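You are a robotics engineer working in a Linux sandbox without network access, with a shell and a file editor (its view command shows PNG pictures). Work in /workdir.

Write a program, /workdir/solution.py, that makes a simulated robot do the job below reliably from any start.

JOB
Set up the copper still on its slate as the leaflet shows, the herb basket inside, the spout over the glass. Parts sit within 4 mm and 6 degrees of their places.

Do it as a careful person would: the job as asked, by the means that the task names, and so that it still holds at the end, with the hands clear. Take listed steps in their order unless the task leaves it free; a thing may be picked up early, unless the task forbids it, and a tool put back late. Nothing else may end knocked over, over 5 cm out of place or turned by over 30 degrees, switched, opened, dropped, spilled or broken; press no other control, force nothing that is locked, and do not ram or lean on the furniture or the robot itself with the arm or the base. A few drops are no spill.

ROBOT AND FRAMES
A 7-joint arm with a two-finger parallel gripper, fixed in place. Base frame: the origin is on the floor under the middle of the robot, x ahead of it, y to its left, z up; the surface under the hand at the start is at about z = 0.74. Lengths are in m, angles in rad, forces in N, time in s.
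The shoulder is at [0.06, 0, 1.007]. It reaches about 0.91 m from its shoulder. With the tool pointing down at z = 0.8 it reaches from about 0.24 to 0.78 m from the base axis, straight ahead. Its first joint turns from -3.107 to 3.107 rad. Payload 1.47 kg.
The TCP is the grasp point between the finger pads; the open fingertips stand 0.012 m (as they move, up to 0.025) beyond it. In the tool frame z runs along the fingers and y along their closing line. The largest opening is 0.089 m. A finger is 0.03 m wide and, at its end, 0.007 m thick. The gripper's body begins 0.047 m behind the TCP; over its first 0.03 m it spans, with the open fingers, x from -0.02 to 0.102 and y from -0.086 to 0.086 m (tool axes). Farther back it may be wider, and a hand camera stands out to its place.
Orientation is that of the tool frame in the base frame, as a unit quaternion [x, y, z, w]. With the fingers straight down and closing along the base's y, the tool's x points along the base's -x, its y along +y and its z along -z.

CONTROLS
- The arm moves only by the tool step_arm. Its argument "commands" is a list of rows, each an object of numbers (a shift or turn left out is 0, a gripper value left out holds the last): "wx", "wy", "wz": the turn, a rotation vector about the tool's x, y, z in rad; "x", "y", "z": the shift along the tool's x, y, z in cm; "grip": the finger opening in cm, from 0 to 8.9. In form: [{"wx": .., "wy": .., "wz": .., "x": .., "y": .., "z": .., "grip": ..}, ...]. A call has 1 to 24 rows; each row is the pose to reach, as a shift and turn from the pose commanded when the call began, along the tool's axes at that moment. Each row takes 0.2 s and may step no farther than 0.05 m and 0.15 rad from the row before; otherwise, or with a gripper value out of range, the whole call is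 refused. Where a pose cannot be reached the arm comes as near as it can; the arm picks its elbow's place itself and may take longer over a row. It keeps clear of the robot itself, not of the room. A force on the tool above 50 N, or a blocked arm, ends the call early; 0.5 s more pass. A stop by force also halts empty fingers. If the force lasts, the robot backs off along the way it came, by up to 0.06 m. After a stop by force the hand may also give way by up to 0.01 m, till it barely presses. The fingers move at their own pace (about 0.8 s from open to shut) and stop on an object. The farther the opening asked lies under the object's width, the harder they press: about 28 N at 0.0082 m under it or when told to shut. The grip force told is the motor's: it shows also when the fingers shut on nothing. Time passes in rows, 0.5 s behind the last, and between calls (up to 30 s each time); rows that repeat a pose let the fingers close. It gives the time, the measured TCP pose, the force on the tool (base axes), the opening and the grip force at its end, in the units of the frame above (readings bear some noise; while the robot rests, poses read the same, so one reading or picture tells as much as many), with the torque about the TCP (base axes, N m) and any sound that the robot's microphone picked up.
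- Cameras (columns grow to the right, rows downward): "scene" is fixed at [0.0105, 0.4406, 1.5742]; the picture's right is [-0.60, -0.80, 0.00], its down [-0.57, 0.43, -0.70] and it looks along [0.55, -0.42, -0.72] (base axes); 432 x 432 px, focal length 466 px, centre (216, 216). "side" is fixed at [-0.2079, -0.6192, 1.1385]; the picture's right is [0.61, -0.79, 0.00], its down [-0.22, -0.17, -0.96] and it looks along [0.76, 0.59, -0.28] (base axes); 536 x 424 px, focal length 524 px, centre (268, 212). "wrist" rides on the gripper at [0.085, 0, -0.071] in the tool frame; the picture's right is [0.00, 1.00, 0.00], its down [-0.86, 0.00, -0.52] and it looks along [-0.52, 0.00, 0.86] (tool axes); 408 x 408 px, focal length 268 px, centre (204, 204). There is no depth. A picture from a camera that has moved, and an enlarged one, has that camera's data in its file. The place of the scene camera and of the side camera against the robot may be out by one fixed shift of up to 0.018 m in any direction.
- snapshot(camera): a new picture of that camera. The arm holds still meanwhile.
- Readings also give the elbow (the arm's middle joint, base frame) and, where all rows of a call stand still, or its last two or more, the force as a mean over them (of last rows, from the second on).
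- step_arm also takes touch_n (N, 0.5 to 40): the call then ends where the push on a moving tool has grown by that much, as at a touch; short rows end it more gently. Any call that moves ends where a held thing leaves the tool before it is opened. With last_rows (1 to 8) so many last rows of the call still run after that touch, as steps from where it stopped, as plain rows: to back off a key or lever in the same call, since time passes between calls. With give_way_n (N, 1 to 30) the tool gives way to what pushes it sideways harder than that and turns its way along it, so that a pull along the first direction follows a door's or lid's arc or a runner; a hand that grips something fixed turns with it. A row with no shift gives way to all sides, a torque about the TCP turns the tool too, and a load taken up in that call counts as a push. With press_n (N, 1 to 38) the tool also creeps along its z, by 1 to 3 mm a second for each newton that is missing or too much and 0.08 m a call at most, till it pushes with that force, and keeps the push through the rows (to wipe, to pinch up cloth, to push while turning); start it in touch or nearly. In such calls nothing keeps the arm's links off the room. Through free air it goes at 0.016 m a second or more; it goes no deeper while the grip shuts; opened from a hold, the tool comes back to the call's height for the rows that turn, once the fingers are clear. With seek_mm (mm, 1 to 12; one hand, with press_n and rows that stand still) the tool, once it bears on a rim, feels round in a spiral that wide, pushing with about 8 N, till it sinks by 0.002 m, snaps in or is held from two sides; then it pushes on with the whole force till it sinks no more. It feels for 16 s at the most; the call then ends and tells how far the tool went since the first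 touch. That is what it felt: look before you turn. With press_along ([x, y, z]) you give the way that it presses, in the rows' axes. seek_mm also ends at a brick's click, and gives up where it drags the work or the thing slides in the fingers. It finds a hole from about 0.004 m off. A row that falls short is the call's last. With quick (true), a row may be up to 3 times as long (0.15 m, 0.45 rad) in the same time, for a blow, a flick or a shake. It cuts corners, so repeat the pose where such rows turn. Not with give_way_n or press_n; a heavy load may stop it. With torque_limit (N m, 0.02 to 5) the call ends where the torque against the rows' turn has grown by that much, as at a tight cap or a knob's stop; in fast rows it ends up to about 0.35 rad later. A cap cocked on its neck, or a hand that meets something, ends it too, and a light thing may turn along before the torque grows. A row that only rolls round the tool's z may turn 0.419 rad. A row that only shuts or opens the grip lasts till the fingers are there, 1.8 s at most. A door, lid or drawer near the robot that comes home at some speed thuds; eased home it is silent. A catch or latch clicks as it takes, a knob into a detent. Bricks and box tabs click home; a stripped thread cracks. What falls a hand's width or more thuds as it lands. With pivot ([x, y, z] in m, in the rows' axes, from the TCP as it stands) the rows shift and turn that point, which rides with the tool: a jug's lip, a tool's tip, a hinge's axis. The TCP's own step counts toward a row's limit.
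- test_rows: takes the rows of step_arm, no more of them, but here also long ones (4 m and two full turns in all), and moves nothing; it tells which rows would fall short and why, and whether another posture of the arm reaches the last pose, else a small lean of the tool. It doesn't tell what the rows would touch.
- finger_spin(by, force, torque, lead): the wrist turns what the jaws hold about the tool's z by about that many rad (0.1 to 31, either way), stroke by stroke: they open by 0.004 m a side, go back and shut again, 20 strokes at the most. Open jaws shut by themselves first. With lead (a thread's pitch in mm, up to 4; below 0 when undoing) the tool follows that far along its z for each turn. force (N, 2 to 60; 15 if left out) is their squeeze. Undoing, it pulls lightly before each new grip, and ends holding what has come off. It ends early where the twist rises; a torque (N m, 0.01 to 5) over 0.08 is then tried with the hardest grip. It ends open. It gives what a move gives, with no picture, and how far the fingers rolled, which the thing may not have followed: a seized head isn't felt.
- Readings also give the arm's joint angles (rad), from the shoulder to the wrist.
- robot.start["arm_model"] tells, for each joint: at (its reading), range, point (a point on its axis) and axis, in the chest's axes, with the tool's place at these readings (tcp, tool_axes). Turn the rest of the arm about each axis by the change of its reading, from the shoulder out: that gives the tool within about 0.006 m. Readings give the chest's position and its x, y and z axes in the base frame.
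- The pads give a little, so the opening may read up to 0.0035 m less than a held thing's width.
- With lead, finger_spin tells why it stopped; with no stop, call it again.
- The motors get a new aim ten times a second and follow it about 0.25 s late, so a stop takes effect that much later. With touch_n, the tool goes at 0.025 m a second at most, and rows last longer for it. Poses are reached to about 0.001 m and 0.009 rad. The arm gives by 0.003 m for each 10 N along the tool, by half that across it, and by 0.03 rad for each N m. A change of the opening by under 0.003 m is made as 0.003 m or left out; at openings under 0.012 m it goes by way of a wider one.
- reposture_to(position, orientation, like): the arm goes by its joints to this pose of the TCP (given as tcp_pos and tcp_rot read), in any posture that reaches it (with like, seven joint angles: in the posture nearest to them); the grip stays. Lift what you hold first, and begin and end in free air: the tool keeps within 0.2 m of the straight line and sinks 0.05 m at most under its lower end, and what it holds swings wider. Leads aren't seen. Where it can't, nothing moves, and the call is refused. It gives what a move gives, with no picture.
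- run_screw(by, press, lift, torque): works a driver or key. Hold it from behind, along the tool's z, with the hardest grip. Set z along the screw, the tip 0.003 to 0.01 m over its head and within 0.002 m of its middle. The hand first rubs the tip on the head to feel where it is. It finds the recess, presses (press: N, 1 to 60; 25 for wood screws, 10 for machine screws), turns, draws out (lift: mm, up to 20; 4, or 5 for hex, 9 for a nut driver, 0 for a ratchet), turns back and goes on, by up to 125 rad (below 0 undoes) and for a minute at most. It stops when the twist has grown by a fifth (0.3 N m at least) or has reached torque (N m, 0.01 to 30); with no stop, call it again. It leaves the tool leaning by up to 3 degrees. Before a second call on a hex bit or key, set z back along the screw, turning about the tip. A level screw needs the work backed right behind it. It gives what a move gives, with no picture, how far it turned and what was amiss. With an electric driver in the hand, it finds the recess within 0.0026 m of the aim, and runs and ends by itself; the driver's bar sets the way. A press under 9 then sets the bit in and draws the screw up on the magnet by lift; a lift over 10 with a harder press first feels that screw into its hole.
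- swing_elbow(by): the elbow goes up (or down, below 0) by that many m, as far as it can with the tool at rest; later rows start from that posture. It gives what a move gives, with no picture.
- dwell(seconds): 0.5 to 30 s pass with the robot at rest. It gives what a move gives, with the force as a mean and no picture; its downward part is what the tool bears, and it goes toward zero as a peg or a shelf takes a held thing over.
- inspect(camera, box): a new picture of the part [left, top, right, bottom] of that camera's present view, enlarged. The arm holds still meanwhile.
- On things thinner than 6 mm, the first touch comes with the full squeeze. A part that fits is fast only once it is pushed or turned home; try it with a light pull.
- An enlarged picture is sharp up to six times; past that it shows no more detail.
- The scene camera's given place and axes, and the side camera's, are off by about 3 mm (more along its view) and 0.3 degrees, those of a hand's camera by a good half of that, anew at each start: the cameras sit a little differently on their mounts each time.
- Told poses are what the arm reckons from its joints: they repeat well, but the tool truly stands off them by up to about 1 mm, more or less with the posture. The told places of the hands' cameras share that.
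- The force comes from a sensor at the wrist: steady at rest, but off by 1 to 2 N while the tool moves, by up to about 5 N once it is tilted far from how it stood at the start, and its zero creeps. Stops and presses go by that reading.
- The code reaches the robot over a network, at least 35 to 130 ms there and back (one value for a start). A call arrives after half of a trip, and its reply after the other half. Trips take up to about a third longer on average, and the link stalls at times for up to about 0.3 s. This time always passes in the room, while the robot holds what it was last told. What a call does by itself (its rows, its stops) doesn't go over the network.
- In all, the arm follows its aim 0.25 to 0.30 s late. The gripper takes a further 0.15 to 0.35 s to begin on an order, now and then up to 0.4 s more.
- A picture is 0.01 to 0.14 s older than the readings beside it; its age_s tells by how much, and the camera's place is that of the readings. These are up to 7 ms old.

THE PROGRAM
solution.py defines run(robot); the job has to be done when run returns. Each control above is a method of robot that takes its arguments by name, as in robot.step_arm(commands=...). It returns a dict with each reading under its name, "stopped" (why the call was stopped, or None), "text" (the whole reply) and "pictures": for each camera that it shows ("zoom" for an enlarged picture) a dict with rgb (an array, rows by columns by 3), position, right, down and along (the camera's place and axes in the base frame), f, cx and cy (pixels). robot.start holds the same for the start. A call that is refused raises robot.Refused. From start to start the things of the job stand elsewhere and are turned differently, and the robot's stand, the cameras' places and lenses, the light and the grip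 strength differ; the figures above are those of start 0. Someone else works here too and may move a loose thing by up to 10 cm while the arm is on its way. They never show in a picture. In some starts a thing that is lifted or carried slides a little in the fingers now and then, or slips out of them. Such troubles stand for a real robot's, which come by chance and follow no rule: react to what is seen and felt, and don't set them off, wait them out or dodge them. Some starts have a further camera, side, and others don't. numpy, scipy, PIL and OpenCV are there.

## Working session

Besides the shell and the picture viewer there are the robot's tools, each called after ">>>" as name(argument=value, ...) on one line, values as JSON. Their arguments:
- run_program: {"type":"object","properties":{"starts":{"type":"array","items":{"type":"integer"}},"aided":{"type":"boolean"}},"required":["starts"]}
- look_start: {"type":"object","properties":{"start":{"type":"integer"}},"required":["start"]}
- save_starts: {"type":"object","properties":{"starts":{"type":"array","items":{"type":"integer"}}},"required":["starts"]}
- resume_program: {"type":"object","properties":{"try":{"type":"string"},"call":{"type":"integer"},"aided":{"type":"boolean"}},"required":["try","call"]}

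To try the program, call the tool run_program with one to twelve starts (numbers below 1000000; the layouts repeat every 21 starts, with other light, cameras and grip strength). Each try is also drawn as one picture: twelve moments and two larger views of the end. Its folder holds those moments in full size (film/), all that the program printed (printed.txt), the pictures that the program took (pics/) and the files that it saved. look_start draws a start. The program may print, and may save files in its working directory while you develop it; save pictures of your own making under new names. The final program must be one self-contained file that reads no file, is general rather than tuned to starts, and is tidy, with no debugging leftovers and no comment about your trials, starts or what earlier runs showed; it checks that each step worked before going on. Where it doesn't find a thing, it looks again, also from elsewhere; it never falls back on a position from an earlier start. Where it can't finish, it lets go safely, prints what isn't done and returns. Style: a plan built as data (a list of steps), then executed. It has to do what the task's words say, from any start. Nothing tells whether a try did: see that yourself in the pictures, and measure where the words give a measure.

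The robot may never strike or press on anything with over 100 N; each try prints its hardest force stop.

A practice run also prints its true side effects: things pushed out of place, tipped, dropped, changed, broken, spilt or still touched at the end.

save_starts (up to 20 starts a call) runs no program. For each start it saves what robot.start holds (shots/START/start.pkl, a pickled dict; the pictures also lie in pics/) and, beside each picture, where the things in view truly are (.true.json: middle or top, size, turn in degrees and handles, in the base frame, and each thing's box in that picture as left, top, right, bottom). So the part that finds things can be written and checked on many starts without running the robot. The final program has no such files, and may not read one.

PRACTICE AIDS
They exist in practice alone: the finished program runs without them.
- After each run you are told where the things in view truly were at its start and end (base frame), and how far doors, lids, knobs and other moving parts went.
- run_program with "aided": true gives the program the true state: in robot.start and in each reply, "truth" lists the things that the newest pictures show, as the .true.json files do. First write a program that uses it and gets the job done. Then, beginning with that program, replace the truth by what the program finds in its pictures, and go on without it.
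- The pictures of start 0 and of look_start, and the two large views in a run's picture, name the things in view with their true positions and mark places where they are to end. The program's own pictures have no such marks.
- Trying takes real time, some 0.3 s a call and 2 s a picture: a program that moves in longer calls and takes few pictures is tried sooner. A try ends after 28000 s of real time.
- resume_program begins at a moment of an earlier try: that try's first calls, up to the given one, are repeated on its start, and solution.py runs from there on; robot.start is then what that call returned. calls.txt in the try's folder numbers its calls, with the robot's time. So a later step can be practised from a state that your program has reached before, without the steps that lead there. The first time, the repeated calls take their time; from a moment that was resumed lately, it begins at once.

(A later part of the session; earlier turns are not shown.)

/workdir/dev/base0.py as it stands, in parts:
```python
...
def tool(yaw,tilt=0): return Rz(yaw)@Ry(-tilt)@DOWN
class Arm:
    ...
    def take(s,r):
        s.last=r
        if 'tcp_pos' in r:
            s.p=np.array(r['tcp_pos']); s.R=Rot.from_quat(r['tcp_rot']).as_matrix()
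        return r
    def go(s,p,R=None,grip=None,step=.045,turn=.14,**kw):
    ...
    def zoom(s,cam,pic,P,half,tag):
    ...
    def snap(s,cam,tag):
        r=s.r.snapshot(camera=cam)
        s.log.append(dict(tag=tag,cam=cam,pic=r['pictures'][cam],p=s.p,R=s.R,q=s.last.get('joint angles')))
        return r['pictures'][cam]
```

>>> run_program(starts=[0], aided=true)

```text
start 0: the program crashed; ended at 49 s after 81 calls; force stops 0; side effects: none; picture: runs/003_start0/film.png
truly, at the start (base frame, m): spirit burner middle [0.679, -0.042, 0.759], turned 141.0 degrees; collecting glass middle [0.654, 0.032, 0.762], turned 6.0 degrees; iron trivet middle [0.549, 0.267, 0.768], turned -89.0 degrees; copper boiler middle [0.712, 0.326, 0.779], turned 48.0 degrees; herb basket middle [0.686, 0.181, 0.767], turned 105.0 degrees; onion dome middle [0.459, -0.399, 0.776], turned -54.0 degrees; cooling pot middle [0.357, 0.009, 0.787], turned 173.0 degrees; swan neck pipe middle [0.716, -0.198, 0.803], turned -87.0 degrees; thermometer middle [0.598, -0.389, 0.756], turned 26.0 degrees; slate still base middle [0.55, 0.0, 0.778], turned -90.0 degrees; pipe holder middle [0.717, -0.223, 0.774], turned -87.0 degrees
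truly, at the end (base frame, m): spirit burner middle [0.679, -0.042, 0.759], turned 141.0 degrees; collecting glass middle [0.654, 0.032, 0.762], turned 6.0 degrees; iron trivet middle [0.549, 0.267, 0.768], turned -89.0 degrees; copper boiler middle [0.712, 0.326, 0.779], turned 48.0 degrees; herb basket middle [0.686, 0.181, 0.767], turned 105.0 degrees; onion dome middle [0.459, -0.399, 0.776], turned -54.0 degrees; cooling pot middle [0.357, 0.009, 0.787], turned 173.0 degrees; swan neck pipe middle [0.716, -0.198, 0.803], turned -87.0 degrees; thermometer middle [0.598, -0.389, 0.756], turned 26.0 degrees; slate still base middle [0.55, 0.0, 0.778], turned -90.0 degrees; pipe holder middle [0.717, -0.223, 0.774], turned -87.0 degrees; copper still leaflet middle [0.866, -0.003, 0.873], turned -91.0 degrees
cooling pot', 'centre': [0.357, 0.009, 0.787], 'size': [0.093, 0.056, 0.095], 'yaw': 173.0, 'tilt': 0, 'foot_top_z': [0.74, 0.835]}, {'name': 'swan neck pipe', 'centre': [0.716, -0.198, 0.803], 'size': [0.137, 0.017, 0.093], 'yaw': -87.0, 'tilt': 0, 'foot_top_z': [0.756, 0.849]}, {'name': 'thermometer', 'centre': [0.598, -0.389, 0.756], 'size': [0.03, 0.03, 0.032], 'yaw': 26.0, 'tilt': 0, 'foot_top_z': [0.74, 0.772]}, {'name': 'slate still base', 'centre': [0.55, 0.0, 0.778], 'size': [0.29, 0.13, 0.077], 'yaw': -90.0, 'tilt': 0, 'foot_top_z': [0.74, 0.817]}, {'name': 'pipe holder', 'centre': [0.717, -0.223, 0.774], 'size': [0.21, 0.05, 0.067], 'yaw': -87.0, 'tilt': 0, 'foot_top_z': [0.74, 0.807]}, {'name': 'copper still leaflet', 'centre': [0.866, -0.003, 0.873], 'size': [0.42, 0.193, 0.265], 'yaw': -91.0, 'tilt': 0, 'foot_top_z': [0.74, 1.005]}], 'pictures': {}}
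spirit burner None [ 0.6793 -0.0422  0.8265] [0.001, 1.0, 0.001, 0.001] [-0.2, 0.3, -0.1]
collecting glass None [0.6542 0.033  0.8343] [-0.004, 1.0, 0.001, -0.002] [-0.2, 0.1, 0.1]
iron trivet None [0.5487 0.2665 0.8454] [-0.003, 1.0, -0.001, -0.003] [-0.2, -0.3, 0.0]
copper boiler None [0.6158 0.2943 0.9476] [-0.003, 1.0, 0.002, -0.002] [0.0, 0.0, -0.5]
herb basket None [0.6867 0.1821 0.8447] [0.001, 1.0, -0.002, 0.001] [0.0, -0.2, -0.1]
onion dome None [ 0.4586 -0.3992  0.862 ] [0.003, 1.0, -0.003, -0.001] [-0.1, -0.7, -0.2]
cooling pot None [0.3569 0.0089 0.8849] [-0.001, 1.0, 0.002, -0.001] [0.2, -0.1, -0.6]
swan neck pipe None [ 0.7009 -0.196   0.8991] [0.0, 1.0, -0.001, -0.001] [0.0, 0.2, -0.3]
thermometer None [ 0.6146 -0.3565  0.8801] [-0.004, 1.0, -0.002, 0.001] [0.1, 0.2, -0.6]
slate still base None [ 0.5497 -0.0005  0.8671] [-0.003, 1.0, 0.0, 0.001] [0.1, 0.0, -0.1]
Traceback (most recent call last):
  File "solution.py", line 69, in run
    A.zoom('wrist',pic,c,max(t['size'])*.62,n)
    ~~~~~~^^^^^^^^^^^^^^^^^^^^^^^^^^^^^^^^^^^^
  File "solution.py", line 37, in zoom
    r=s.r.inspect(camera=cam,box=[int(u-hw),int(v-h),int(u+hw),int(v+h)])
Refused: -126 is not a number from 0 to 408
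```

```bash
cd /workdir; cut -c1-700 runs/003_start0/printed.txt | head -90; ls runs/003_start0/pics | grep png | tr '\n' ' '; sed -n 20,60p runs/003_start0/calls.txt | cut -c1-200
```

```text
/workdir/runs/003_start0 ['.link', 'solution.py', 'printed.txt', 'pics'] True
{'spirit burner': {'name': 'spirit burner', 'centre': [0.679, -0.042, 0.759], 'size': [0.04, 0.04, 0.037], 'yaw': 141.0, 'tilt': 0, 'foot_top_z': [0.74, 0.777]}, 'collecting glass': {'name': 'collecting glass', 'centre': [0.654, 0.032, 0.762], 'size': [0.042, 0.04, 0.044], 'yaw': 6.0, 'tilt': 0, 'foot_top_z': [0.74, 0.784]}, 'iron trivet': {'name': 'iron trivet', 'centre': [0.549, 0.267, 0.768], 'size': [0.086, 0.092, 0.056], 'yaw': -89.0, 'tilt': 0, 'foot_top_z': [0.74, 0.796]}, 'copper boiler': {'name': 'copper boiler', 'centre': [0.712, 0.326, 0.779], 'size': [0.094, 0.094, 0.078], 'yaw': 48.0, 'tilt': 0, 'foot_top_z': [0.74, 0.818]}, 'herb basket': {'name': 'herb basket', 'centre': [0.68
0.5015041828155518
time: 3.9
tcp_pos: [0.5, -0.0003, 0.9499]
tcp_rot: [0.0, 1.0, 0.0, -0.001]
wrist_force: [0.4, -0.1, -0.4]
moment: [0.03, 0.05, 0.0]
width: 0.0889
gripper_force: 0.1
joint angles: [-0.866, -0.117, 0.84, 2.178, 0.101, 1.047, 3.061]
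elbow: [0.0898, 0.0249, 1.3021]
joints allow a turn about the tool's z of: [0.0, -6.109]
chest position: [0.0001, -0.0, 1.007]
chest axes: [[1.0, 0.0, -0.0001], [0.0, 1.0, 0.0], [0.0001, 0.0, 1.0]]
['stopped', 'text', 'time', 'tcp_pos', 'tcp_rot', 'wrist_force', 'moment', 'width', 'gripper_force', 'joint angles', 'elbow', "joints allow a turn about the tool's z of", 'chest position', 'chest axes', 'truth', 'pictures'] []
time: 4.7
tcp_pos: [0.499, -0.0001, 0.9502]
tcp_rot: [0.0, 1.0, 0.0, 0.0]
wrist_force: [0.0, 0.0, -0.2]
moment: [0.01, 0.0, 0.0]
width: 0.0889
gripper_force: 0.0
joint angles: [-0.86, -0.122, 0.834, 2.18, 0.105, 1.045, 3.058]
elbow: [0.0889, 0.0261, 1.302]
joints allow a turn about the tool's z of: [0.0, -6.109]
chest position: [0.0, -0.0, 1.007]
chest axes: [[1.0, 0.0, 0.0], [0.0, 1.0, 0.0], [0.0, 0.0, 1.0]]
time: 6.2
tcp_pos: [0.4991, -0.0001, 0.9502]
tcp_rot: [0.0, 1.0, 0.0, 0.0]
wrist_force: [-0.2, -0.1, -0.1]
mean force: [-0.05, -0.08, -0.22]
moment: [0.02, -0.03, 0.0]
width: 0.0889
gripper_force: 0.0
joint angles: [-0.86, -0.122, 0.834, 2.18, 0.105, 1.045, 3.058]
elbow: [0.0889, 0.0261, 1.302]
chest position: [0.0, -0.0, 1.007]
chest axes: [[1.0, 0.0, 0.0], [0.0, 1.0, 0.0], [0.0, 0.0, 1.0]]
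taken ['stopped', 'text', 'taken', 'truth', 'pictures']
{'stopped': None, 'text': 'would fall short: row 1 (row 1: the arm is stretched; short by 0.129 m and 0.0 rad; no clear posture reaches the last pose from here)', 'would fall short': 'row 1 (row 1: the arm is stretched; short by 0.129 m and 0.0 rad; no clear posture reaches the last pose from here)', 'truth': [{'name': 'spirit burner', 'centre': [0.679, -0.042, 0.759], 'size': [0.04, 0.04, 0.037], 'yaw': 141.0, 'tilt': 0, 'foot_top_z': [0.74, 0.777]}, {'name': 'collecting glass', 'centre': [0.654, 0.032, 0.762], 'size': [0.042, 0.04, 0.044], 'yaw': 6.0, 'tilt': 0, 'foot_top_z': [0.74, 0.784]}, {'name': 'iron trivet', 'centre': [0.549, 0.267, 0.768], 'size': [0.086, 0.092, 0.056], 'yaw': -89.
spirit burner None [ 0.6793 -0.0422  0.8265] [0.001, 1.0, 0.001, 0.001] [-0.2, 0.3, -0.1]
collecting glass None [0.6542 0.033  0.8343] [-0.004, 1.0, 0.001, -0.002] [-0.2, 0.1, 0.1]
iron trivet None [0.5487 0.2665 0.8454] [-0.003, 1.0, -0.001, -0.003] [-0.2, -0.3, 0.0]
copper boiler None [0.6158 0.2943 0.9476] [-0.003, 1.0, 0.002, -0.002] [0.0, 0.0, -0.5]
herb basket None [0.6867 0.1821 0.8447] [0.001, 1.0, -0.002, 0.001] [0.0, -0.2, -0.1]
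onion dome None [ 0.4586 -0.3992  0.862 ] [0.003, 1.0, -0.003, -0.001] [-0.1, -0.7, -0.2]
cooling pot None [0.3569 0.0089 0.8849] [-0.001, 1.0, 0.002, -0.001] [0.2, -0.1, -0.6]
swan neck pipe None [ 0.7009 -0.196   0.8991] [0.0, 1.0, -0.001, -0.001] [0.0, 0.2, -0.3]
thermometer None [ 0.6146 -0.3565  0.8801] [-0.004, 1.0, -0.002, 0.001] [0.1, 0.2, -0.6]
slate still base None [ 0.5497 -0.0005  0.8671] [-0.003, 1.0, 0.0, 0.001] [0.1, 0.0, -0.1]
Traceback (most recent call last):
  File "solution.py", line 69, in run
    A.zoom('wrist',pic,c,max(t['size'])*.62,n)
    ~~~~~~^^^^^^^^^^^^^^^^^^^^^^^^^^^^^^^^^^^^
  File "solution.py", line 37, in zoom
    r=s.r.inspect(camera=cam,box=[int(u-hw),int(v-h),int(u+hw),int(v+h)])
Refused: -126 is not a number from 0 to 408
000_scene.png 000_side.png 000_wrist.png 001_zoom.png 002_zoom.png 003_zoom.png 004_zoom.png 005_zoom.png 006_zoom.png 007_zoom.png 008_zoom.png 009_zoom.png 010_zoom.png 011_zoom.png 012_zoom.png 013_zoom.png 014_zoom.png 015_zoom.png 016_zoom.png 017_zoom.png 018_zoom.png 019_zoom.png 020_zoom.png 021_zoom.png 022_zoom.png 023_zoom.png 024_zoom.png 029_wrist.png 030_zoom.png 031_zoom.png 036_wrist.png 037_zoom.png 042_wrist.png 043_zoom.png 048_wrist.png 049_zoom.png 053_wrist.png 054_zoom.png 059_wrist.png 060_zoom.png 065_wrist.png 066_zoom.png 071_wrist.png 072_zoom.png 076_wrist.png 077_zoom.png 082_wrist.png 083_zoom.png 088_wrist.png 20 1.3 s inspect
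21 1.4 s inspect
22 1.4 s inspect
23 1.5 s inspect
24 1.5 s inspect
25 3.9 s step_arm
26 4.7 s step_arm
27 6.2 s dwell
28 6.3 s snapshot
29 6.3 s inspect
30 6.4 s inspect
31 6.5 s test_rows
32 7.3 s step_arm
33 9.2 s step_arm
34 10.5 s step_arm
35 10.6 s snapshot
36 10.6 s inspect
37 11.8 s step_arm
38 12.8 s step_arm
39 14.2 s step_arm
40 14.2 s snapshot
41 14.3 s inspect
42 15.5 s step_arm
43 17.3 s step_arm
44 18.4 s step_arm
45 18.5 s snapshot
46 18.6 s inspect
47 19.8 s step_arm
48 21.1 s step_arm
49 21.9 s step_arm
50 22.0 s snapshot
51 22.1 s inspect
52 22.9 s step_arm
53 24.2 s step_arm
54 25.5 s step_arm
55 25.5 s snapshot
56 25.6 s inspect
57 26.8 s step_arm
58 30.2 s step_arm
59 31.3 s step_arm
60 31.4 s snapshot
```

```bash
cd /workdir; cat > dev/mont.py <<'E'
import sys
from PIL import Image, ImageDraw
def mont(fs,out,cols=4,scale=1,labels=None):
    ims=[Image.open(f).convert('RGB') if isinstance(f,str) else Image.fromarray(f) for f in fs]
    w=max(i.width for i in ims);h=max(i.height for i in ims)
    rows=(len(ims)+cols-1)//cols
    M=Image.new('RGB',(w*cols,h*rows))
    for k,i in enumerate(ims):
        M.paste(i,(k%cols*w,k//cols*h))
        if labels: ImageDraw.Draw(M).text((k%cols*w+3,k//cols*h+3),str(labels[k]),fill=(255,255,0))
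    if scale!=1: M=M.resize((int(M.width*scale),int(M.height*scale)),Image.LANCZOS)
    M.save(out)
if __name__=='__main__':
    mont(sys.argv[4:],sys.argv[1],int(sys.argv[2]),float(sys.argv[3]),[f.split('/')[-1] for f in sys.argv[4:]])
E
P=runs/003_start0/pics; python3 dev/mont.py pics/m.png 4 0.9 $P/0{01,03,05,07,09,11,13,15,17,19,23,30}_zoom.png; python3 dev/mont.py pics/m2.png 4 1 $P/0{37,43,49,54,60,66,72,77,83}_zoom.png $P/088_wrist.png $P/0{24,31}_zoom.png
```

```text
(no output)
```

View /workdir/pics/m.png

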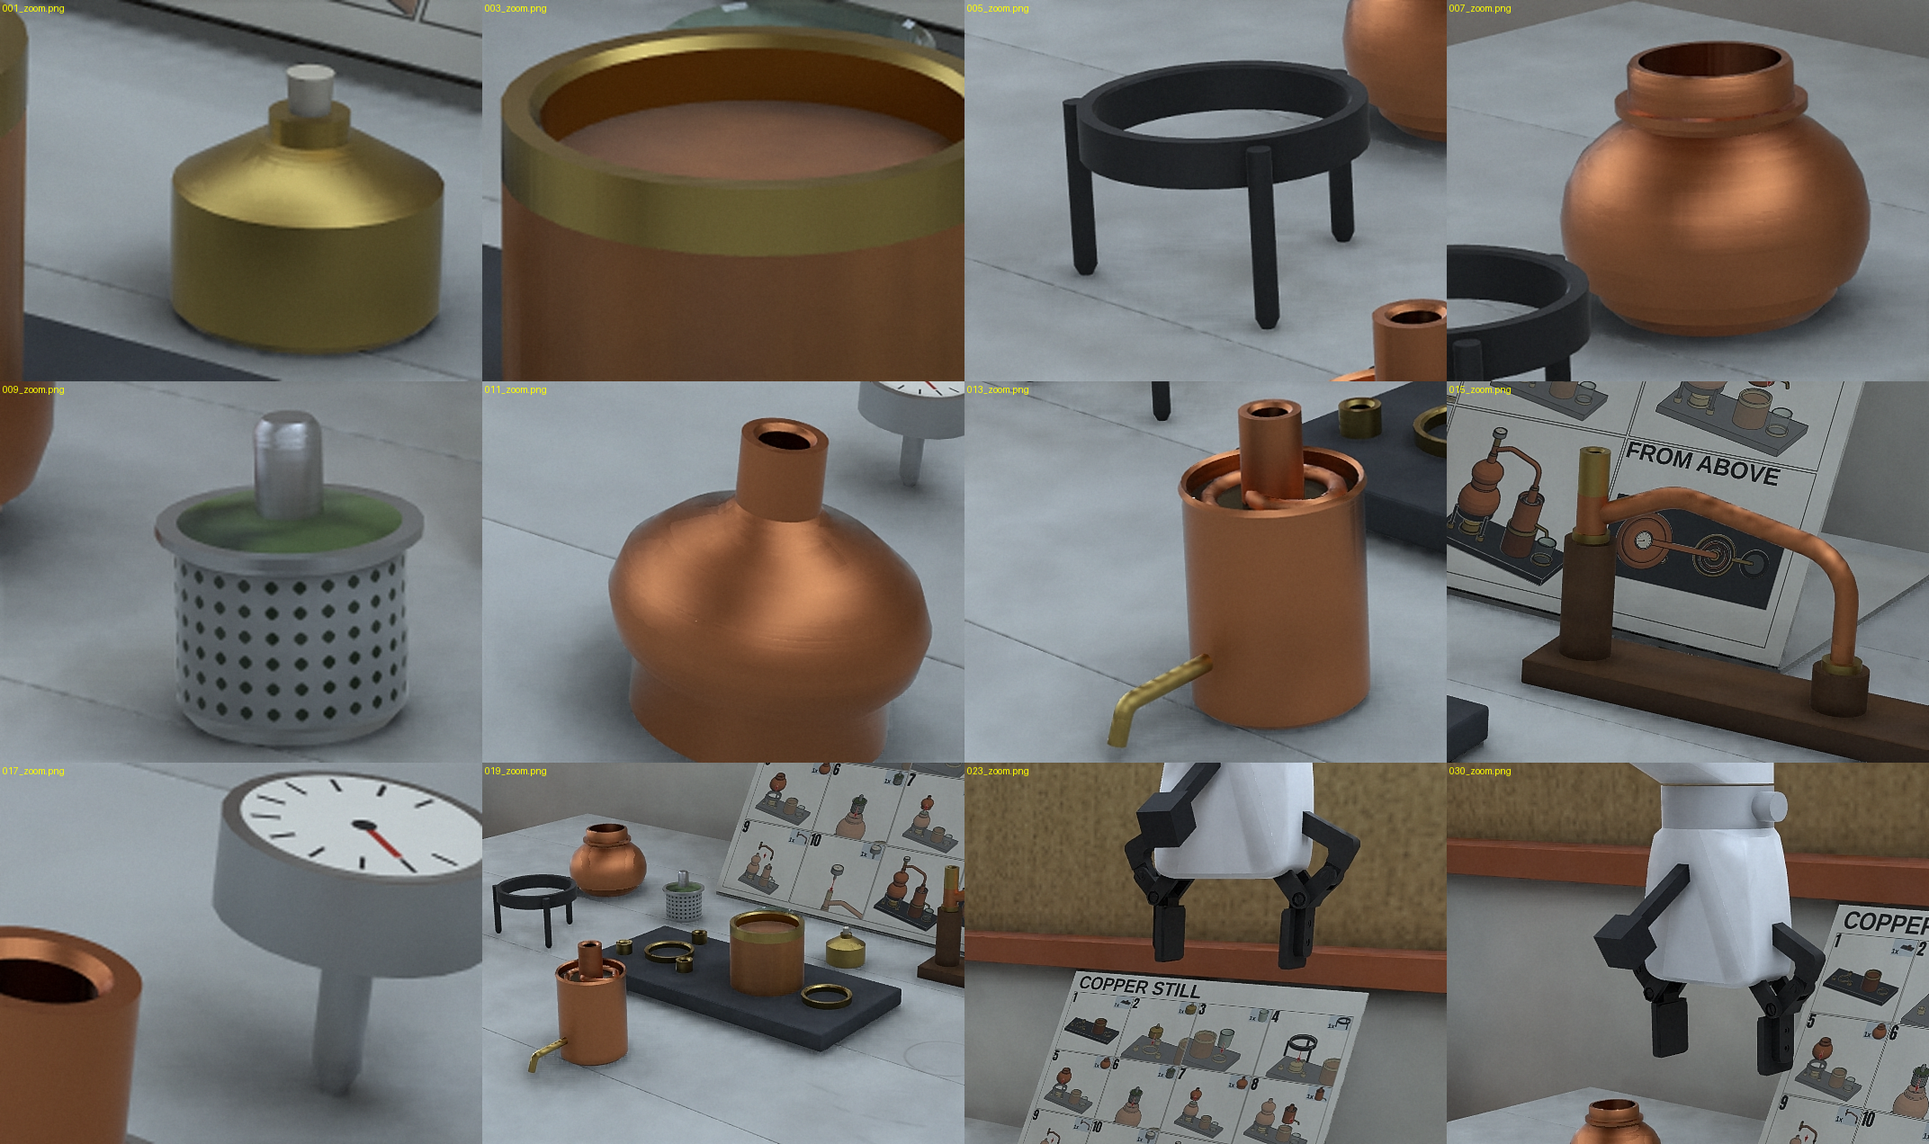

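View /workdir/pics/m2.png

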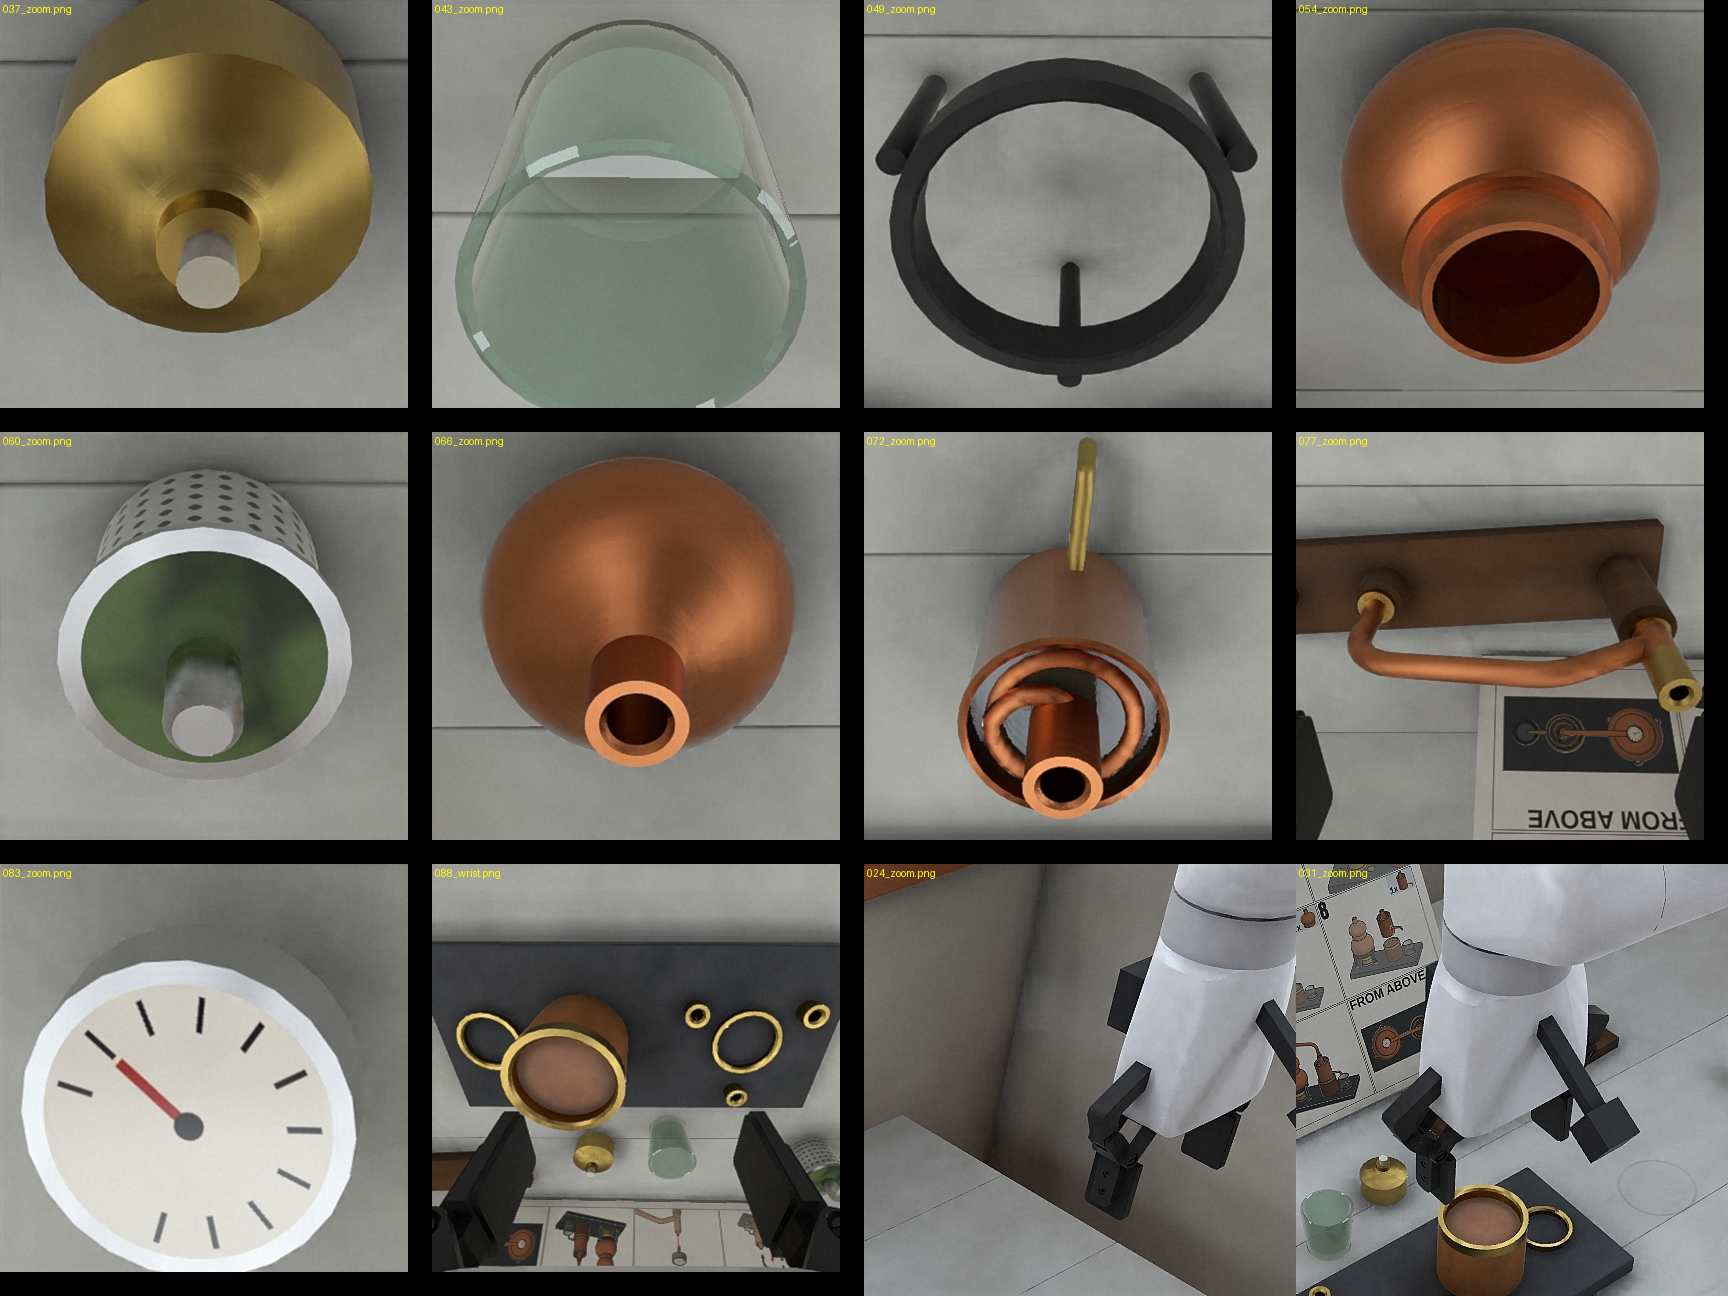

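```bash
cd /workdir; cat > dev/kin0.py <<'E'
from base0 import *
class Kin:
    def __init__(s,start):
        m=start['arm_model']; base=np.array(start['chest position'])
        s.at=np.array(m['at']); s.lim=np.array(m['range']); s.pt=np.array(m['point'])+base
        s.ax=np.array(m['axis']); s.ax/=np.linalg.norm(s.ax,axis=1)[:,None]
        s.p0=np.array(m['tcp'])+base; s.R0=Rot.from_matrix(np.array(m['tool_axes']).T).as_matrix()
    def fk(s,q):
        Rs=Rot.from_rotvec(s.ax*(np.array(q)-s.at)[:,None]).as_matrix()
        R=np.eye(3);t=np.zeros(3);P=[];A=[]
        for i in range(7):
            P.append(R@s.pt[i]+t);A.append(R@s.ax[i])
            t=t+R@(s.pt[i]-Rs[i]@s.pt[i]);R=R@Rs[i]
        return R@s.p0+t,R@s.R0,np.array(P),np.array(A)
    def ik(s,p,R,q=None):
        if q is None:
            b=np.arctan2(p[1],p[0]-.06)
            q=np.array([b,.3,0,1.6,0,1.3,0]); _,R1,_,_=s.fk(q)
            x=R1.T@R[:,0]; q[6]=np.clip(np.arctan2(x[1],x[0]),-2.9,2.9)
        q=np.array(q,float); W=np.array([1,1,.3,1,1,1,1])
        for _ in range(80):
            p1,R1,P,A=s.fk(q)
            e=np.r_[p-p1,.3*Rot.from_matrix(R@R1.T).as_rotvec()]
            if np.linalg.norm(e)<2e-4: return q
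            J=np.vstack([np.cross(A,p1-P).T,.3*A.T])*W
            dq=W*(J.T@np.linalg.solve(J@J.T+1e-4*np.eye(6),e))
            q=np.clip(q+dq*min(1,.4/abs(dq).max()),s.lim[:,0]+.03,s.lim[:,1]-.03)
        return None
def tip(w):
    sa=(0.035465-(0.0889-w)/2)/.055
    return .012+.055*np.sqrt(1-sa*sa)-.042
E
cat > solution.py <<'E'
import sys; sys.path.insert(0,'/workdir/dev')
from kin0 import *
def run(robot):
    A=Arm(robot); K=Kin(robot.start)
    T={t['name']:t for t in robot.start['truth']}
    def rep(p,R):
        q=K.ik(np.array(p),R)
        r=A.take(robot.reposture_to(position=list(map(float,p)),orientation=list(map(float,Rot.from_matrix(R).as_quat())),like=list(map(float,q))))
        print('rep',q,r['joint angles'],r['time'],A.p-p,r['stopped'],K.fk(r['joint angles'])[0]-A.p)
    def grip(w):
        r=A.take(robot.step_arm(commands=[dict(grip=w*100)])); print('grip',w,r['width'],r['gripper_force'],r['wrist_force'],r['time'])
    side=robot.start['pictures']['side']
    show=np.array([.28,-.33,1.13]); v=show-side['position']; vy=np.arctan2(v[1],v[0])
    plan=[('spirit burner',.04,.008,90),('collecting glass',.04,.03,90),('iron trivet',.08,.044,90),('copper boiler',.05,.068,110),('herb basket',.012,.043,100),('onion dome',.018,.057,100),('cooling pot',.056,.06,90),('swan neck pipe',.011,.094,93),('thermometer',.03,.022,90)]
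    try:
      for n,w,zt,yaw in plan:
        c=np.array(T[n]['centre']); 
        if n=='cooling pot':
            a=np.radians(T[n]['yaw']); c[:2]-=.0185*np.array([np.cos(a),np.sin(a)]); yaw=T[n]['yaw']-180
        if n=='iron trivet':
            a=np.radians(T[n]['yaw']); yaw=T[n]['yaw']+90+60
            c[0]-=.003
        if n=='spirit burner': yaw=90
        if n=='collecting glass': yaw=-90
        if n=='swan neck pipe': c[1]+=.008
        R=tool(np.radians(yaw)); z=.74+zt+tip(w)
        rep([c[0],c[1],.93],R)
        grip(min(.089,w+.02))
        r=A.go([c[0],c[1],z+.04],R)
        pic=A.snap('wrist',n); A.zoom('wrist',pic,T[n]['centre'],min(.06,max(T[n]['size'])*.62),n)
        r=A.go([c[0],c[1],z],R,touch_n=4); print(n,r['stopped'],A.p-[c[0],c[1],z])
        grip(max(0,w-.012))
        home=A.p.copy(); q0=A.last['joint angles']
        A.go([c[0],c[1],.93],R)
        r=A.take(robot.dwell(seconds=.5)); print('weight',r['mean force'],r['moment'],r['width'])
        pic=A.snap('wrist',n+' held')
        Rs=tool(vy+np.pi if n!='swan neck pipe' and n!='cooling pot' else vy+np.pi/2)
        rep([.4,-.2,1.1],Rs); A.go(show+[0,0,tip(w)+zt/2-.02],Rs)
        cc=A.p-[0,0,tip(w)+zt-(T[n]['centre'][2]-.74)]
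        A.zoom('side',side,cc,max(.036,max(T[n]['size'])*.6),n+' profile')
        print('truth',[t for t in robot.snapshot(camera='side')['truth'] if t['name']==n],A.p)
        A.go([.4,-.2,1.1],Rs)
        rep([c[0],c[1],.95],R)
        A.go(home+[0,0,.03],R)
        r=A.go(home-[0,0,.001],R,touch_n=3); print('down',r['stopped'],A.p-home,r['wrist_force'])
        grip(min(.089,w+.02))
        A.go([c[0],c[1],.93],R)
    finally:
        pickle.dump(A.log,open('log.pkl','wb'))
E
```

```text
(no output)
```

>>> run_program(starts=[0], aided=true)

```text
start 0: the program crashed; ended at 92 s after 60 calls; force stops 0; side effects: none; picture: runs/004_start0/film.png
truly, at the start (base frame, m): spirit burner middle [0.679, -0.042, 0.759], turned 141.0 degrees; collecting glass middle [0.654, 0.032, 0.762], turned 6.0 degrees; iron trivet middle [0.549, 0.267, 0.768], turned -89.0 degrees; copper boiler middle [0.712, 0.326, 0.779], turned 48.0 degrees; herb basket middle [0.686, 0.181, 0.767], turned 105.0 degrees; onion dome middle [0.459, -0.399, 0.776], turned -54.0 degrees; cooling pot middle [0.357, 0.009, 0.787], turned 173.0 degrees; swan neck pipe middle [0.716, -0.198, 0.803], turned -87.0 degrees; thermometer middle [0.598, -0.389, 0.756], turned 26.0 degrees; slate still base middle [0.55, 0.0, 0.778], turned -90.0 degrees; pipe holder middle [0.717, -0.223, 0.774], turned -87.0 degrees
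truly, at the end (base frame, m): spirit burner middle [0.679, -0.042, 0.759], turned 141.0 degrees; collecting glass middle [0.652, 0.032, 0.762], turned 6.0 degrees; iron trivet middle [0.55, 0.267, 0.768], turned -89.0 degrees; copper boiler middle [0.712, 0.326, 0.779], turned 48.0 degrees; herb basket middle [0.686, 0.181, 0.767], turned 105.0 degrees; onion dome middle [0.459, -0.399, 0.776], turned -54.0 degrees; cooling pot middle [0.357, 0.009, 0.787], turned 173.0 degrees; swan neck pipe middle [0.716, -0.198, 0.803], turned -87.0 degrees; thermometer middle [0.598, -0.389, 0.756], turned 26.0 degrees; slate still base middle [0.55, 0.0, 0.778], turned -90.0 degrees; copper still leaflet middle [0.866, -0.003, 0.873], turned -91.0 degrees
-1.061] 46.5 [-0.0001 -0.0002 -0.0002] None [0.0003 0.0002 0.0004]
truth [{'name': 'collecting glass', 'centre': [0.279, -0.33, 1.117], 'size': [0.042, 0.04, 0.044], 'yaw': -53.0, 'tilt': 0, 'foot_top_z': [1.095, 1.139]}] [ 0.2794 -0.3299  1.1483]
rep [ 0.0538  0.438  -0.      1.5077 -0.0001  1.1959 -1.517 ] [0.038, 0.438, 0.017, 1.504, -0.012, 1.203, -1.513] 52.2 [-0.0002 -0.0017  0.0011] None [-0.0003 -0.0006 -0.    ]
down stopped in row 1: the force on the tool changed by as much as was asked; the commanded pose now lies on the row's line, as far along as the tool got [-0.0004  0.0001 -0.0002] [0.1, 0.4, -0.2]
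grip 0.06 0.0601 0.1 [-0.1, 0.2, -0.2] 57.6
rep [ 0.5024  0.312  -0.      1.7495 -0.0001  1.0802  2.5793] [0.508, 0.316, -0.005, 1.744, 0.0, 1.086, 2.578] 64.4 [0.0003 0.0005 0.0005] None [-0.0004 -0.0001 -0.001 ]
grip 0.089 0.0889 0.2 [0.1, 0.0, -0.4] 65.8
iron trivet None [ 0.0005  0.     -0.0002]
grip 0.068 0.0839 27.8 [0.4, 0.1, -0.5] 70.6
weight [0.26, 0.15, -2.15] [-0.03, 0.05, 0.0] 0.0839
rep [-0.5318 -0.2781 -0.      1.9471 -0.      1.4726 -1.0669] [-0.489, -0.274, -0.038, 1.941, -0.009, 1.477, -1.058] 77.9 [ 0.0005 -0.0006  0.0004] None [-0.0004 -0.0002  0.0001]
truth [{'name': 'iron trivet', 'centre': [0.277, -0.328, 1.116], 'size': [0.086, 0.092, 0.056], 'yaw': 61.0, 'tilt': 0, 'foot_top_z': [1.088, 1.145]}] [ 0.2794 -0.3295  1.1474]
rep [ 0.5024  0.2954 -0.      1.7139 -0.0001  1.1323  2.5793] [0.454, 0.295, 0.056, 1.714, -0.017, 1.131, 2.592] 86.0 [0.0002 0.0003 0.0004] None [-0.0002  0.0004  0.0001]
down stopped in row 1: the force on the tool changed by as much as was asked; the commanded pose now lies on the row's line, as far along as the tool got [ 0.0004  0.0004 -0.0003] [0.2, 0.5, -1.3]
grip 0.089 0.0889 0.0 [0.2, 0.3, -0.2] 90.5
Traceback (most recent call last):
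  File "solution.py", line 27, in run
    rep([c[0],c[1],.93],R)
    ~~~^^^^^^^^^^^^^^^^^^^
  File "solution.py", line 8, in rep
    r=A.take(robot.reposture_to(position=list(map(float,p)),orientation=list(map(float,Rot.from_matrix(R).as_quat())),like=list(map(float,q))))
                                                                                                                                ~~~^^^^^^^^^
TypeError: 'NoneType' object is not iterable
```

```bash
cd /workdir; python3 - <<'E'
s=open('solution.py').read()
s=s.replace("for n,w,zt,yaw in plan:","for n,w,zt,yaw in plan[3:]:")
s=s.replace("R=tool(np.radians(yaw)); z=","""tilt=0
        if n=='copper boiler': yaw=206; tilt=-.3; c[:2]-=.015*.3*np.array([.9,.44])
        if n=='swan neck pipe': yaw=93
        R=tool(np.radians(yaw),tilt); z=""")
s=s.replace("else vy+np.pi/2)","else vy+np.pi/2,tilt)").replace("[c[0],c[1],.95]","[c[0],c[1],.93]")
open('solution.py','w').write(s)
E
cat runs/004_start0/printed.txt | cut -c1-220 | head -12
```

```text
rep [-0.0678  0.5465 -0.      1.3992 -0.0001  1.1958  1.503 ] [-0.058, 0.546, -0.016, 1.396, 0.012, 1.197, 1.496] 2.7 [ 0.0005 -0.0009  0.0011] None [-0.      0.0003  0.0005]
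grip 0.06 0.0601 0.0 [0.2, -0.3, -0.2] 4.8
spirit burner None [ 0.     -0.0001  0.0001]
grip 0.028 0.0396 27.8 [-0.9, 0.4, 1.8] 11.3
weight [0.25, -0.04, -0.87] [0.01, -0.01, 0.0] 0.0396
rep [-0.5318 -0.2781 -0.      1.9471 -0.      1.4726 -1.0669] [-0.471, -0.278, -0.054, 1.944, -0.01, 1.477, -1.054] 17.6 [-0.0006 -0.0002 -0.0002] None [0.0001 0.0002 0.0009]
truth [{'name': 'spirit burner', 'centre': [0.28, -0.33, 1.125], 'size': [0.04, 0.04, 0.037], 'yaw': -99.0, 'tilt': 1, 'foot_top_z': [1.106, 1.144]}] [ 0.2803 -0.3298  1.1382]
rep [-0.0678  0.5364 -0.      1.3575 -0.0001  1.2476  1.503 ] [-0.054, 0.539, -0.017, 1.354, 0.005, 1.248, 1.497] 24.6 [ 0.0004 -0.0001 -0.0002] None [0.0002 0.0001 0.0001]
down None [ 0.0005 -0.0004 -0.0002] [0.4, 0.8, 0.9]
grip 0.06 0.0598 0.0 [0.1, 0.2, -0.1] 30.8
rep [ 0.0538  0.4511 -0.      1.546  -0.0001  1.1445 -1.517 ] [0.037, 0.449, 0.019, 1.55, -0.007, 1.14, -1.517] 36.5 [-0.0002 -0.0002  0.0001] None [ 0.0002 -0.0003 -0.0002]
grip 0.06 0.0598 0.1 [0.0, 0.2, -0.4] 37.3
```

>>> run_program(starts=[0], aided=true)

```text
start 0: the program ran to its end; ended at 173 s after 120 calls; force stops 0; side effects: none; picture: runs/005_start0/film.png
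truly, at the start (base frame, m): spirit burner middle [0.679, -0.042, 0.759], turned 141.0 degrees; collecting glass middle [0.654, 0.032, 0.762], turned 6.0 degrees; iron trivet middle [0.549, 0.267, 0.768], turned -89.0 degrees; copper boiler middle [0.712, 0.326, 0.779], turned 48.0 degrees; herb basket middle [0.686, 0.181, 0.767], turned 105.0 degrees; onion dome middle [0.459, -0.399, 0.776], turned -54.0 degrees; cooling pot middle [0.357, 0.009, 0.787], turned 173.0 degrees; swan neck pipe middle [0.716, -0.198, 0.803], turned -87.0 degrees; thermometer middle [0.598, -0.389, 0.756], turned 26.0 degrees; slate still base middle [0.55, 0.0, 0.778], turned -90.0 degrees; pipe holder middle [0.717, -0.223, 0.774], turned -87.0 degrees
truly, at the end (base frame, m): spirit burner middle [0.679, -0.042, 0.759], turned 141.0 degrees; collecting glass middle [0.654, 0.032, 0.762], turned 6.0 degrees; iron trivet middle [0.549, 0.267, 0.768], turned -89.0 degrees; copper boiler middle [0.713, 0.325, 0.779], turned 49.0 degrees; herb basket middle [0.721, 0.239, 0.767], turned 112.0 degrees; onion dome middle [0.459, -0.398, 0.776], turned -54.0 degrees; cooling pot middle [0.357, 0.01, 0.787], turned 174.0 degrees; swan neck pipe middle [0.71, -0.199, 0.805], turned -92.0 degrees; thermometer middle [0.599, -0.389, 0.756], turned 26.0 degrees; pipe holder middle [0.717, -0.223, 0.774], turned -87.0 degrees; slate still base middle [0.55, 0.0, 0.778], turned -90.0 degrees
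': [0.093, 0.056, 0.095], 'yaw': -59.0, 'tilt': 0, 'foot_top_z': [1.08, 1.176]}] [ 0.2789 -0.3289  1.1623]
rep [ 0.0215 -0.4954 -0.0001  2.6163 -0.0001  1.0208 -2.998 ] [0.063, -0.497, -0.035, 2.618, -0.023, 1.019, -2.976] 110.4 [-0.0004  0.0009 -0.0006] None [ 0.0002 -0.0001  0.0004]
down stopped in row 1: the force on the tool changed by as much as was asked; the commanded pose now lies on the row's line, as far along as the tool got [-0.0005  0.0008  0.0003] [0.1, 0.3, -2.7]
grip 0.076 0.0763 0.0 [-0.2, 0.3, -0.1] 115.1
rep [-0.282   0.8598  0.      0.8813 -0.0001  1.4006  1.2365] [-0.267, 0.859, -0.031, 0.883, 0.023, 1.401, 1.227] 121.8 [-0.0005  0.     -0.0002] None [0.0001 0.     0.0001]
grip 0.031 0.0313 0.0 [0.0, 0.4, -0.4] 123.3
swan neck pipe None [ 0.0003  0.0001 -0.0002]
grip 0 0.0 20.7 [0.1, -0.1, 4.7] 128.6
weight [0.08, -0.17, -0.46] [0.04, 0.0, 0.0] 0.0
rep [-0.5318 -0.2783 -0.      1.9472 -0.      1.4726  0.5039] [-0.529, -0.281, -0.005, 1.953, 0.002, 1.47, 0.503] 133.6 [-0.0008  0.0003 -0.0004] None [-0.0001 -0.0002 -0.0008]
truth [{'name': 'swan neck pipe', 'centre': [0.717, -0.198, 0.803], 'size': [0.137, 0.017, 0.093], 'yaw': -87.0, 'tilt': 0, 'foot_top_z': [0.756, 0.849]}] [ 0.2805 -0.3302  1.1832]
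rep [-0.282   0.8598  0.      0.8813 -0.0001  1.4006  1.2365] [-0.288, 0.86, 0.014, 0.881, -0.012, 1.398, 1.239] 139.8 [ 0.0006 -0.0002 -0.0001] None [0.0001 0.0002 0.0003]
down None [-0.0001  0.0001  0.0002] [-0.4, 0.2, 1.7]
grip 0.031 0.0313 0.0 [-0.1, 0.1, 3.1] 144.8
rep [-0.6261  0.7429  0.      1.0804 -0.0001  1.3183  0.9447] [-0.621, 0.744, -0.012, 1.08, 0.01, 1.318, 0.939] 147.7 [-0.0003 -0.0008 -0.0006] None [-0.0002  0.      0.0001]
grip 0.05 0.05 0.0 [-0.1, -0.2, -0.4] 148.9
thermometer None [ 0.     -0.0003  0.0002]
grip 0.018 0.0295 27.7 [-0.1, -0.2, -0.2] 153.9
weight [-0.15, -0.11, -0.65] [-0.02, 0.01, 0.0] 0.0295
rep [-0.5318 -0.2781 -0.      1.9471 -0.      1.4726 -1.0669] [-0.531, -0.279, 0.0, 1.95, 0.0, 1.471, -1.066] 159.6 [-0.0003  0.0006 -0.0006] None [ 0.0002 -0.0001 -0.0002]
truth [{'name': 'thermometer', 'centre': [0.279, -0.331, 1.115], 'size': [0.03, 0.03, 0.032], 'yaw': 146.0, 'tilt': 0, 'foot_top_z': [1.099, 1.131]}] [ 0.2797 -0.3301  1.146 ]
rep [-0.6261  0.7429  0.      1.0804 -0.0001  1.3183  0.9447] [-0.621, 0.738, -0.009, 1.089, 0.009, 1.311, 0.939] 165.9 [ 0.0003 -0.0002  0.0001] None [-0.0001  0.0006  0.    ]
down None [ 0.0005 -0.0003  0.0001] [0.0, -0.4, 1.4]
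grip 0.05 0.0497 0.0 [0.2, -0.3, -0.3] 171.7
```

```bash
cd /workdir; grep -v '^rep' runs/005_start0/printed.txt | cut -c1-220 | head -24; python3 - <<'E'
import pickle,sys
sys.path.insert(0,'dev')
from mont import mont
L=pickle.load(open('runs/004_start0/log.pkl','rb'))+pickle.load(open('runs/005_start0/log.pkl','rb'))
P=[l for l in L if 'profile' in l['tag']]
mont([l['pic']['rgb'] for l in P],'pics/m.png',3,1,[l['tag'] for l in P])
P=[l for l in L if 'held' in l['tag']]
mont([l['pic']['rgb'] for l in P],'pics/m2.png',5,.9,[l['tag'] for l in P])
E
```

```text
grip 0.07 0.0698 0.0 [-0.1, 0.2, -0.2] 4.9
copper boiler None [-0.0003 -0.0003  0.0002]
grip 0.038000000000000006 0.05 28.3 [-0.4, 0.1, 1.6] 9.7
weight [0.25, 0.14, -1.91] [0.01, 0.06, 0.01] 0.05
truth [{'name': 'copper boiler', 'centre': [0.284, -0.327, 1.114], 'size': [0.094, 0.094, 0.078], 'yaw': 53.0, 'tilt': 1, 'foot_top_z': [1.074, 1.153]}] [ 0.2792 -0.3297  1.1659]
down None [ 0.0002 -0.0011  0.0001] [0.3, 0.2, -0.8]
grip 0.07 0.0695 0.0 [0.3, 0.1, -0.7] 23.9
grip 0.032 0.0317 0.1 [0.2, 0.0, -0.5] 29.3
herb basket None [-0.0003  0.0009  0.0014]
grip 0 0.0 22.9 [0.1, 0.1, -0.2] 35.5
weight [0.23, 0.19, -0.23] [-0.07, 0.06, 0.0] 0.0
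truth [{'name': 'herb basket', 'centre': [0.721, 0.239, 0.767], 'size': [0.048, 0.048, 0.055], 'yaw': 112.0, 'tilt': 0, 'foot_top_z': [0.74, 0.795]}] [ 0.2792 -0.3308  1.1567]
down None [ 0.      0.001  -0.0009] [0.0, 0.3, -0.3]
grip 0.032 0.032 0.0 [0.0, 0.1, -0.4] 56.0
grip 0.038 0.0382 0.1 [0.1, -0.1, -0.3] 62.7
onion dome None [ 0.     -0.0008  0.001 ]
grip 0.005999999999999998 0.0191 27.7 [0.3, 0.3, -0.5] 67.5
weight [-0.02, 0.09, -1.23] [0.01, -0.01, 0.0] 0.0191
truth [{'name': 'onion dome', 'centre': [0.279, -0.331, 1.116], 'size': [0.072, 0.072, 0.072], 'yaw': 57.0, 'tilt': 0, 'foot_top_z': [1.08, 1.152]}] [ 0.2798 -0.3308  1.1624]
down stopped in row 1: the force on the tool changed by as much as was asked; the commanded pose now lies on the row's line, as far along as the tool got [-0.0005  0.0002 -0.0002] [0.1, 0.2, -0.2]
grip 0.038 0.0374 0.0 [0.1, 0.0, -0.3] 83.0
grip 0.076 0.0756 0.1 [0.0, 0.1, -0.1] 90.4
cooling pot None [ 0.0005  0.0008 -0.0001]
grip 0.044 0.0562 28.4 [0.1, -0.2, -0.1] 95.2
```

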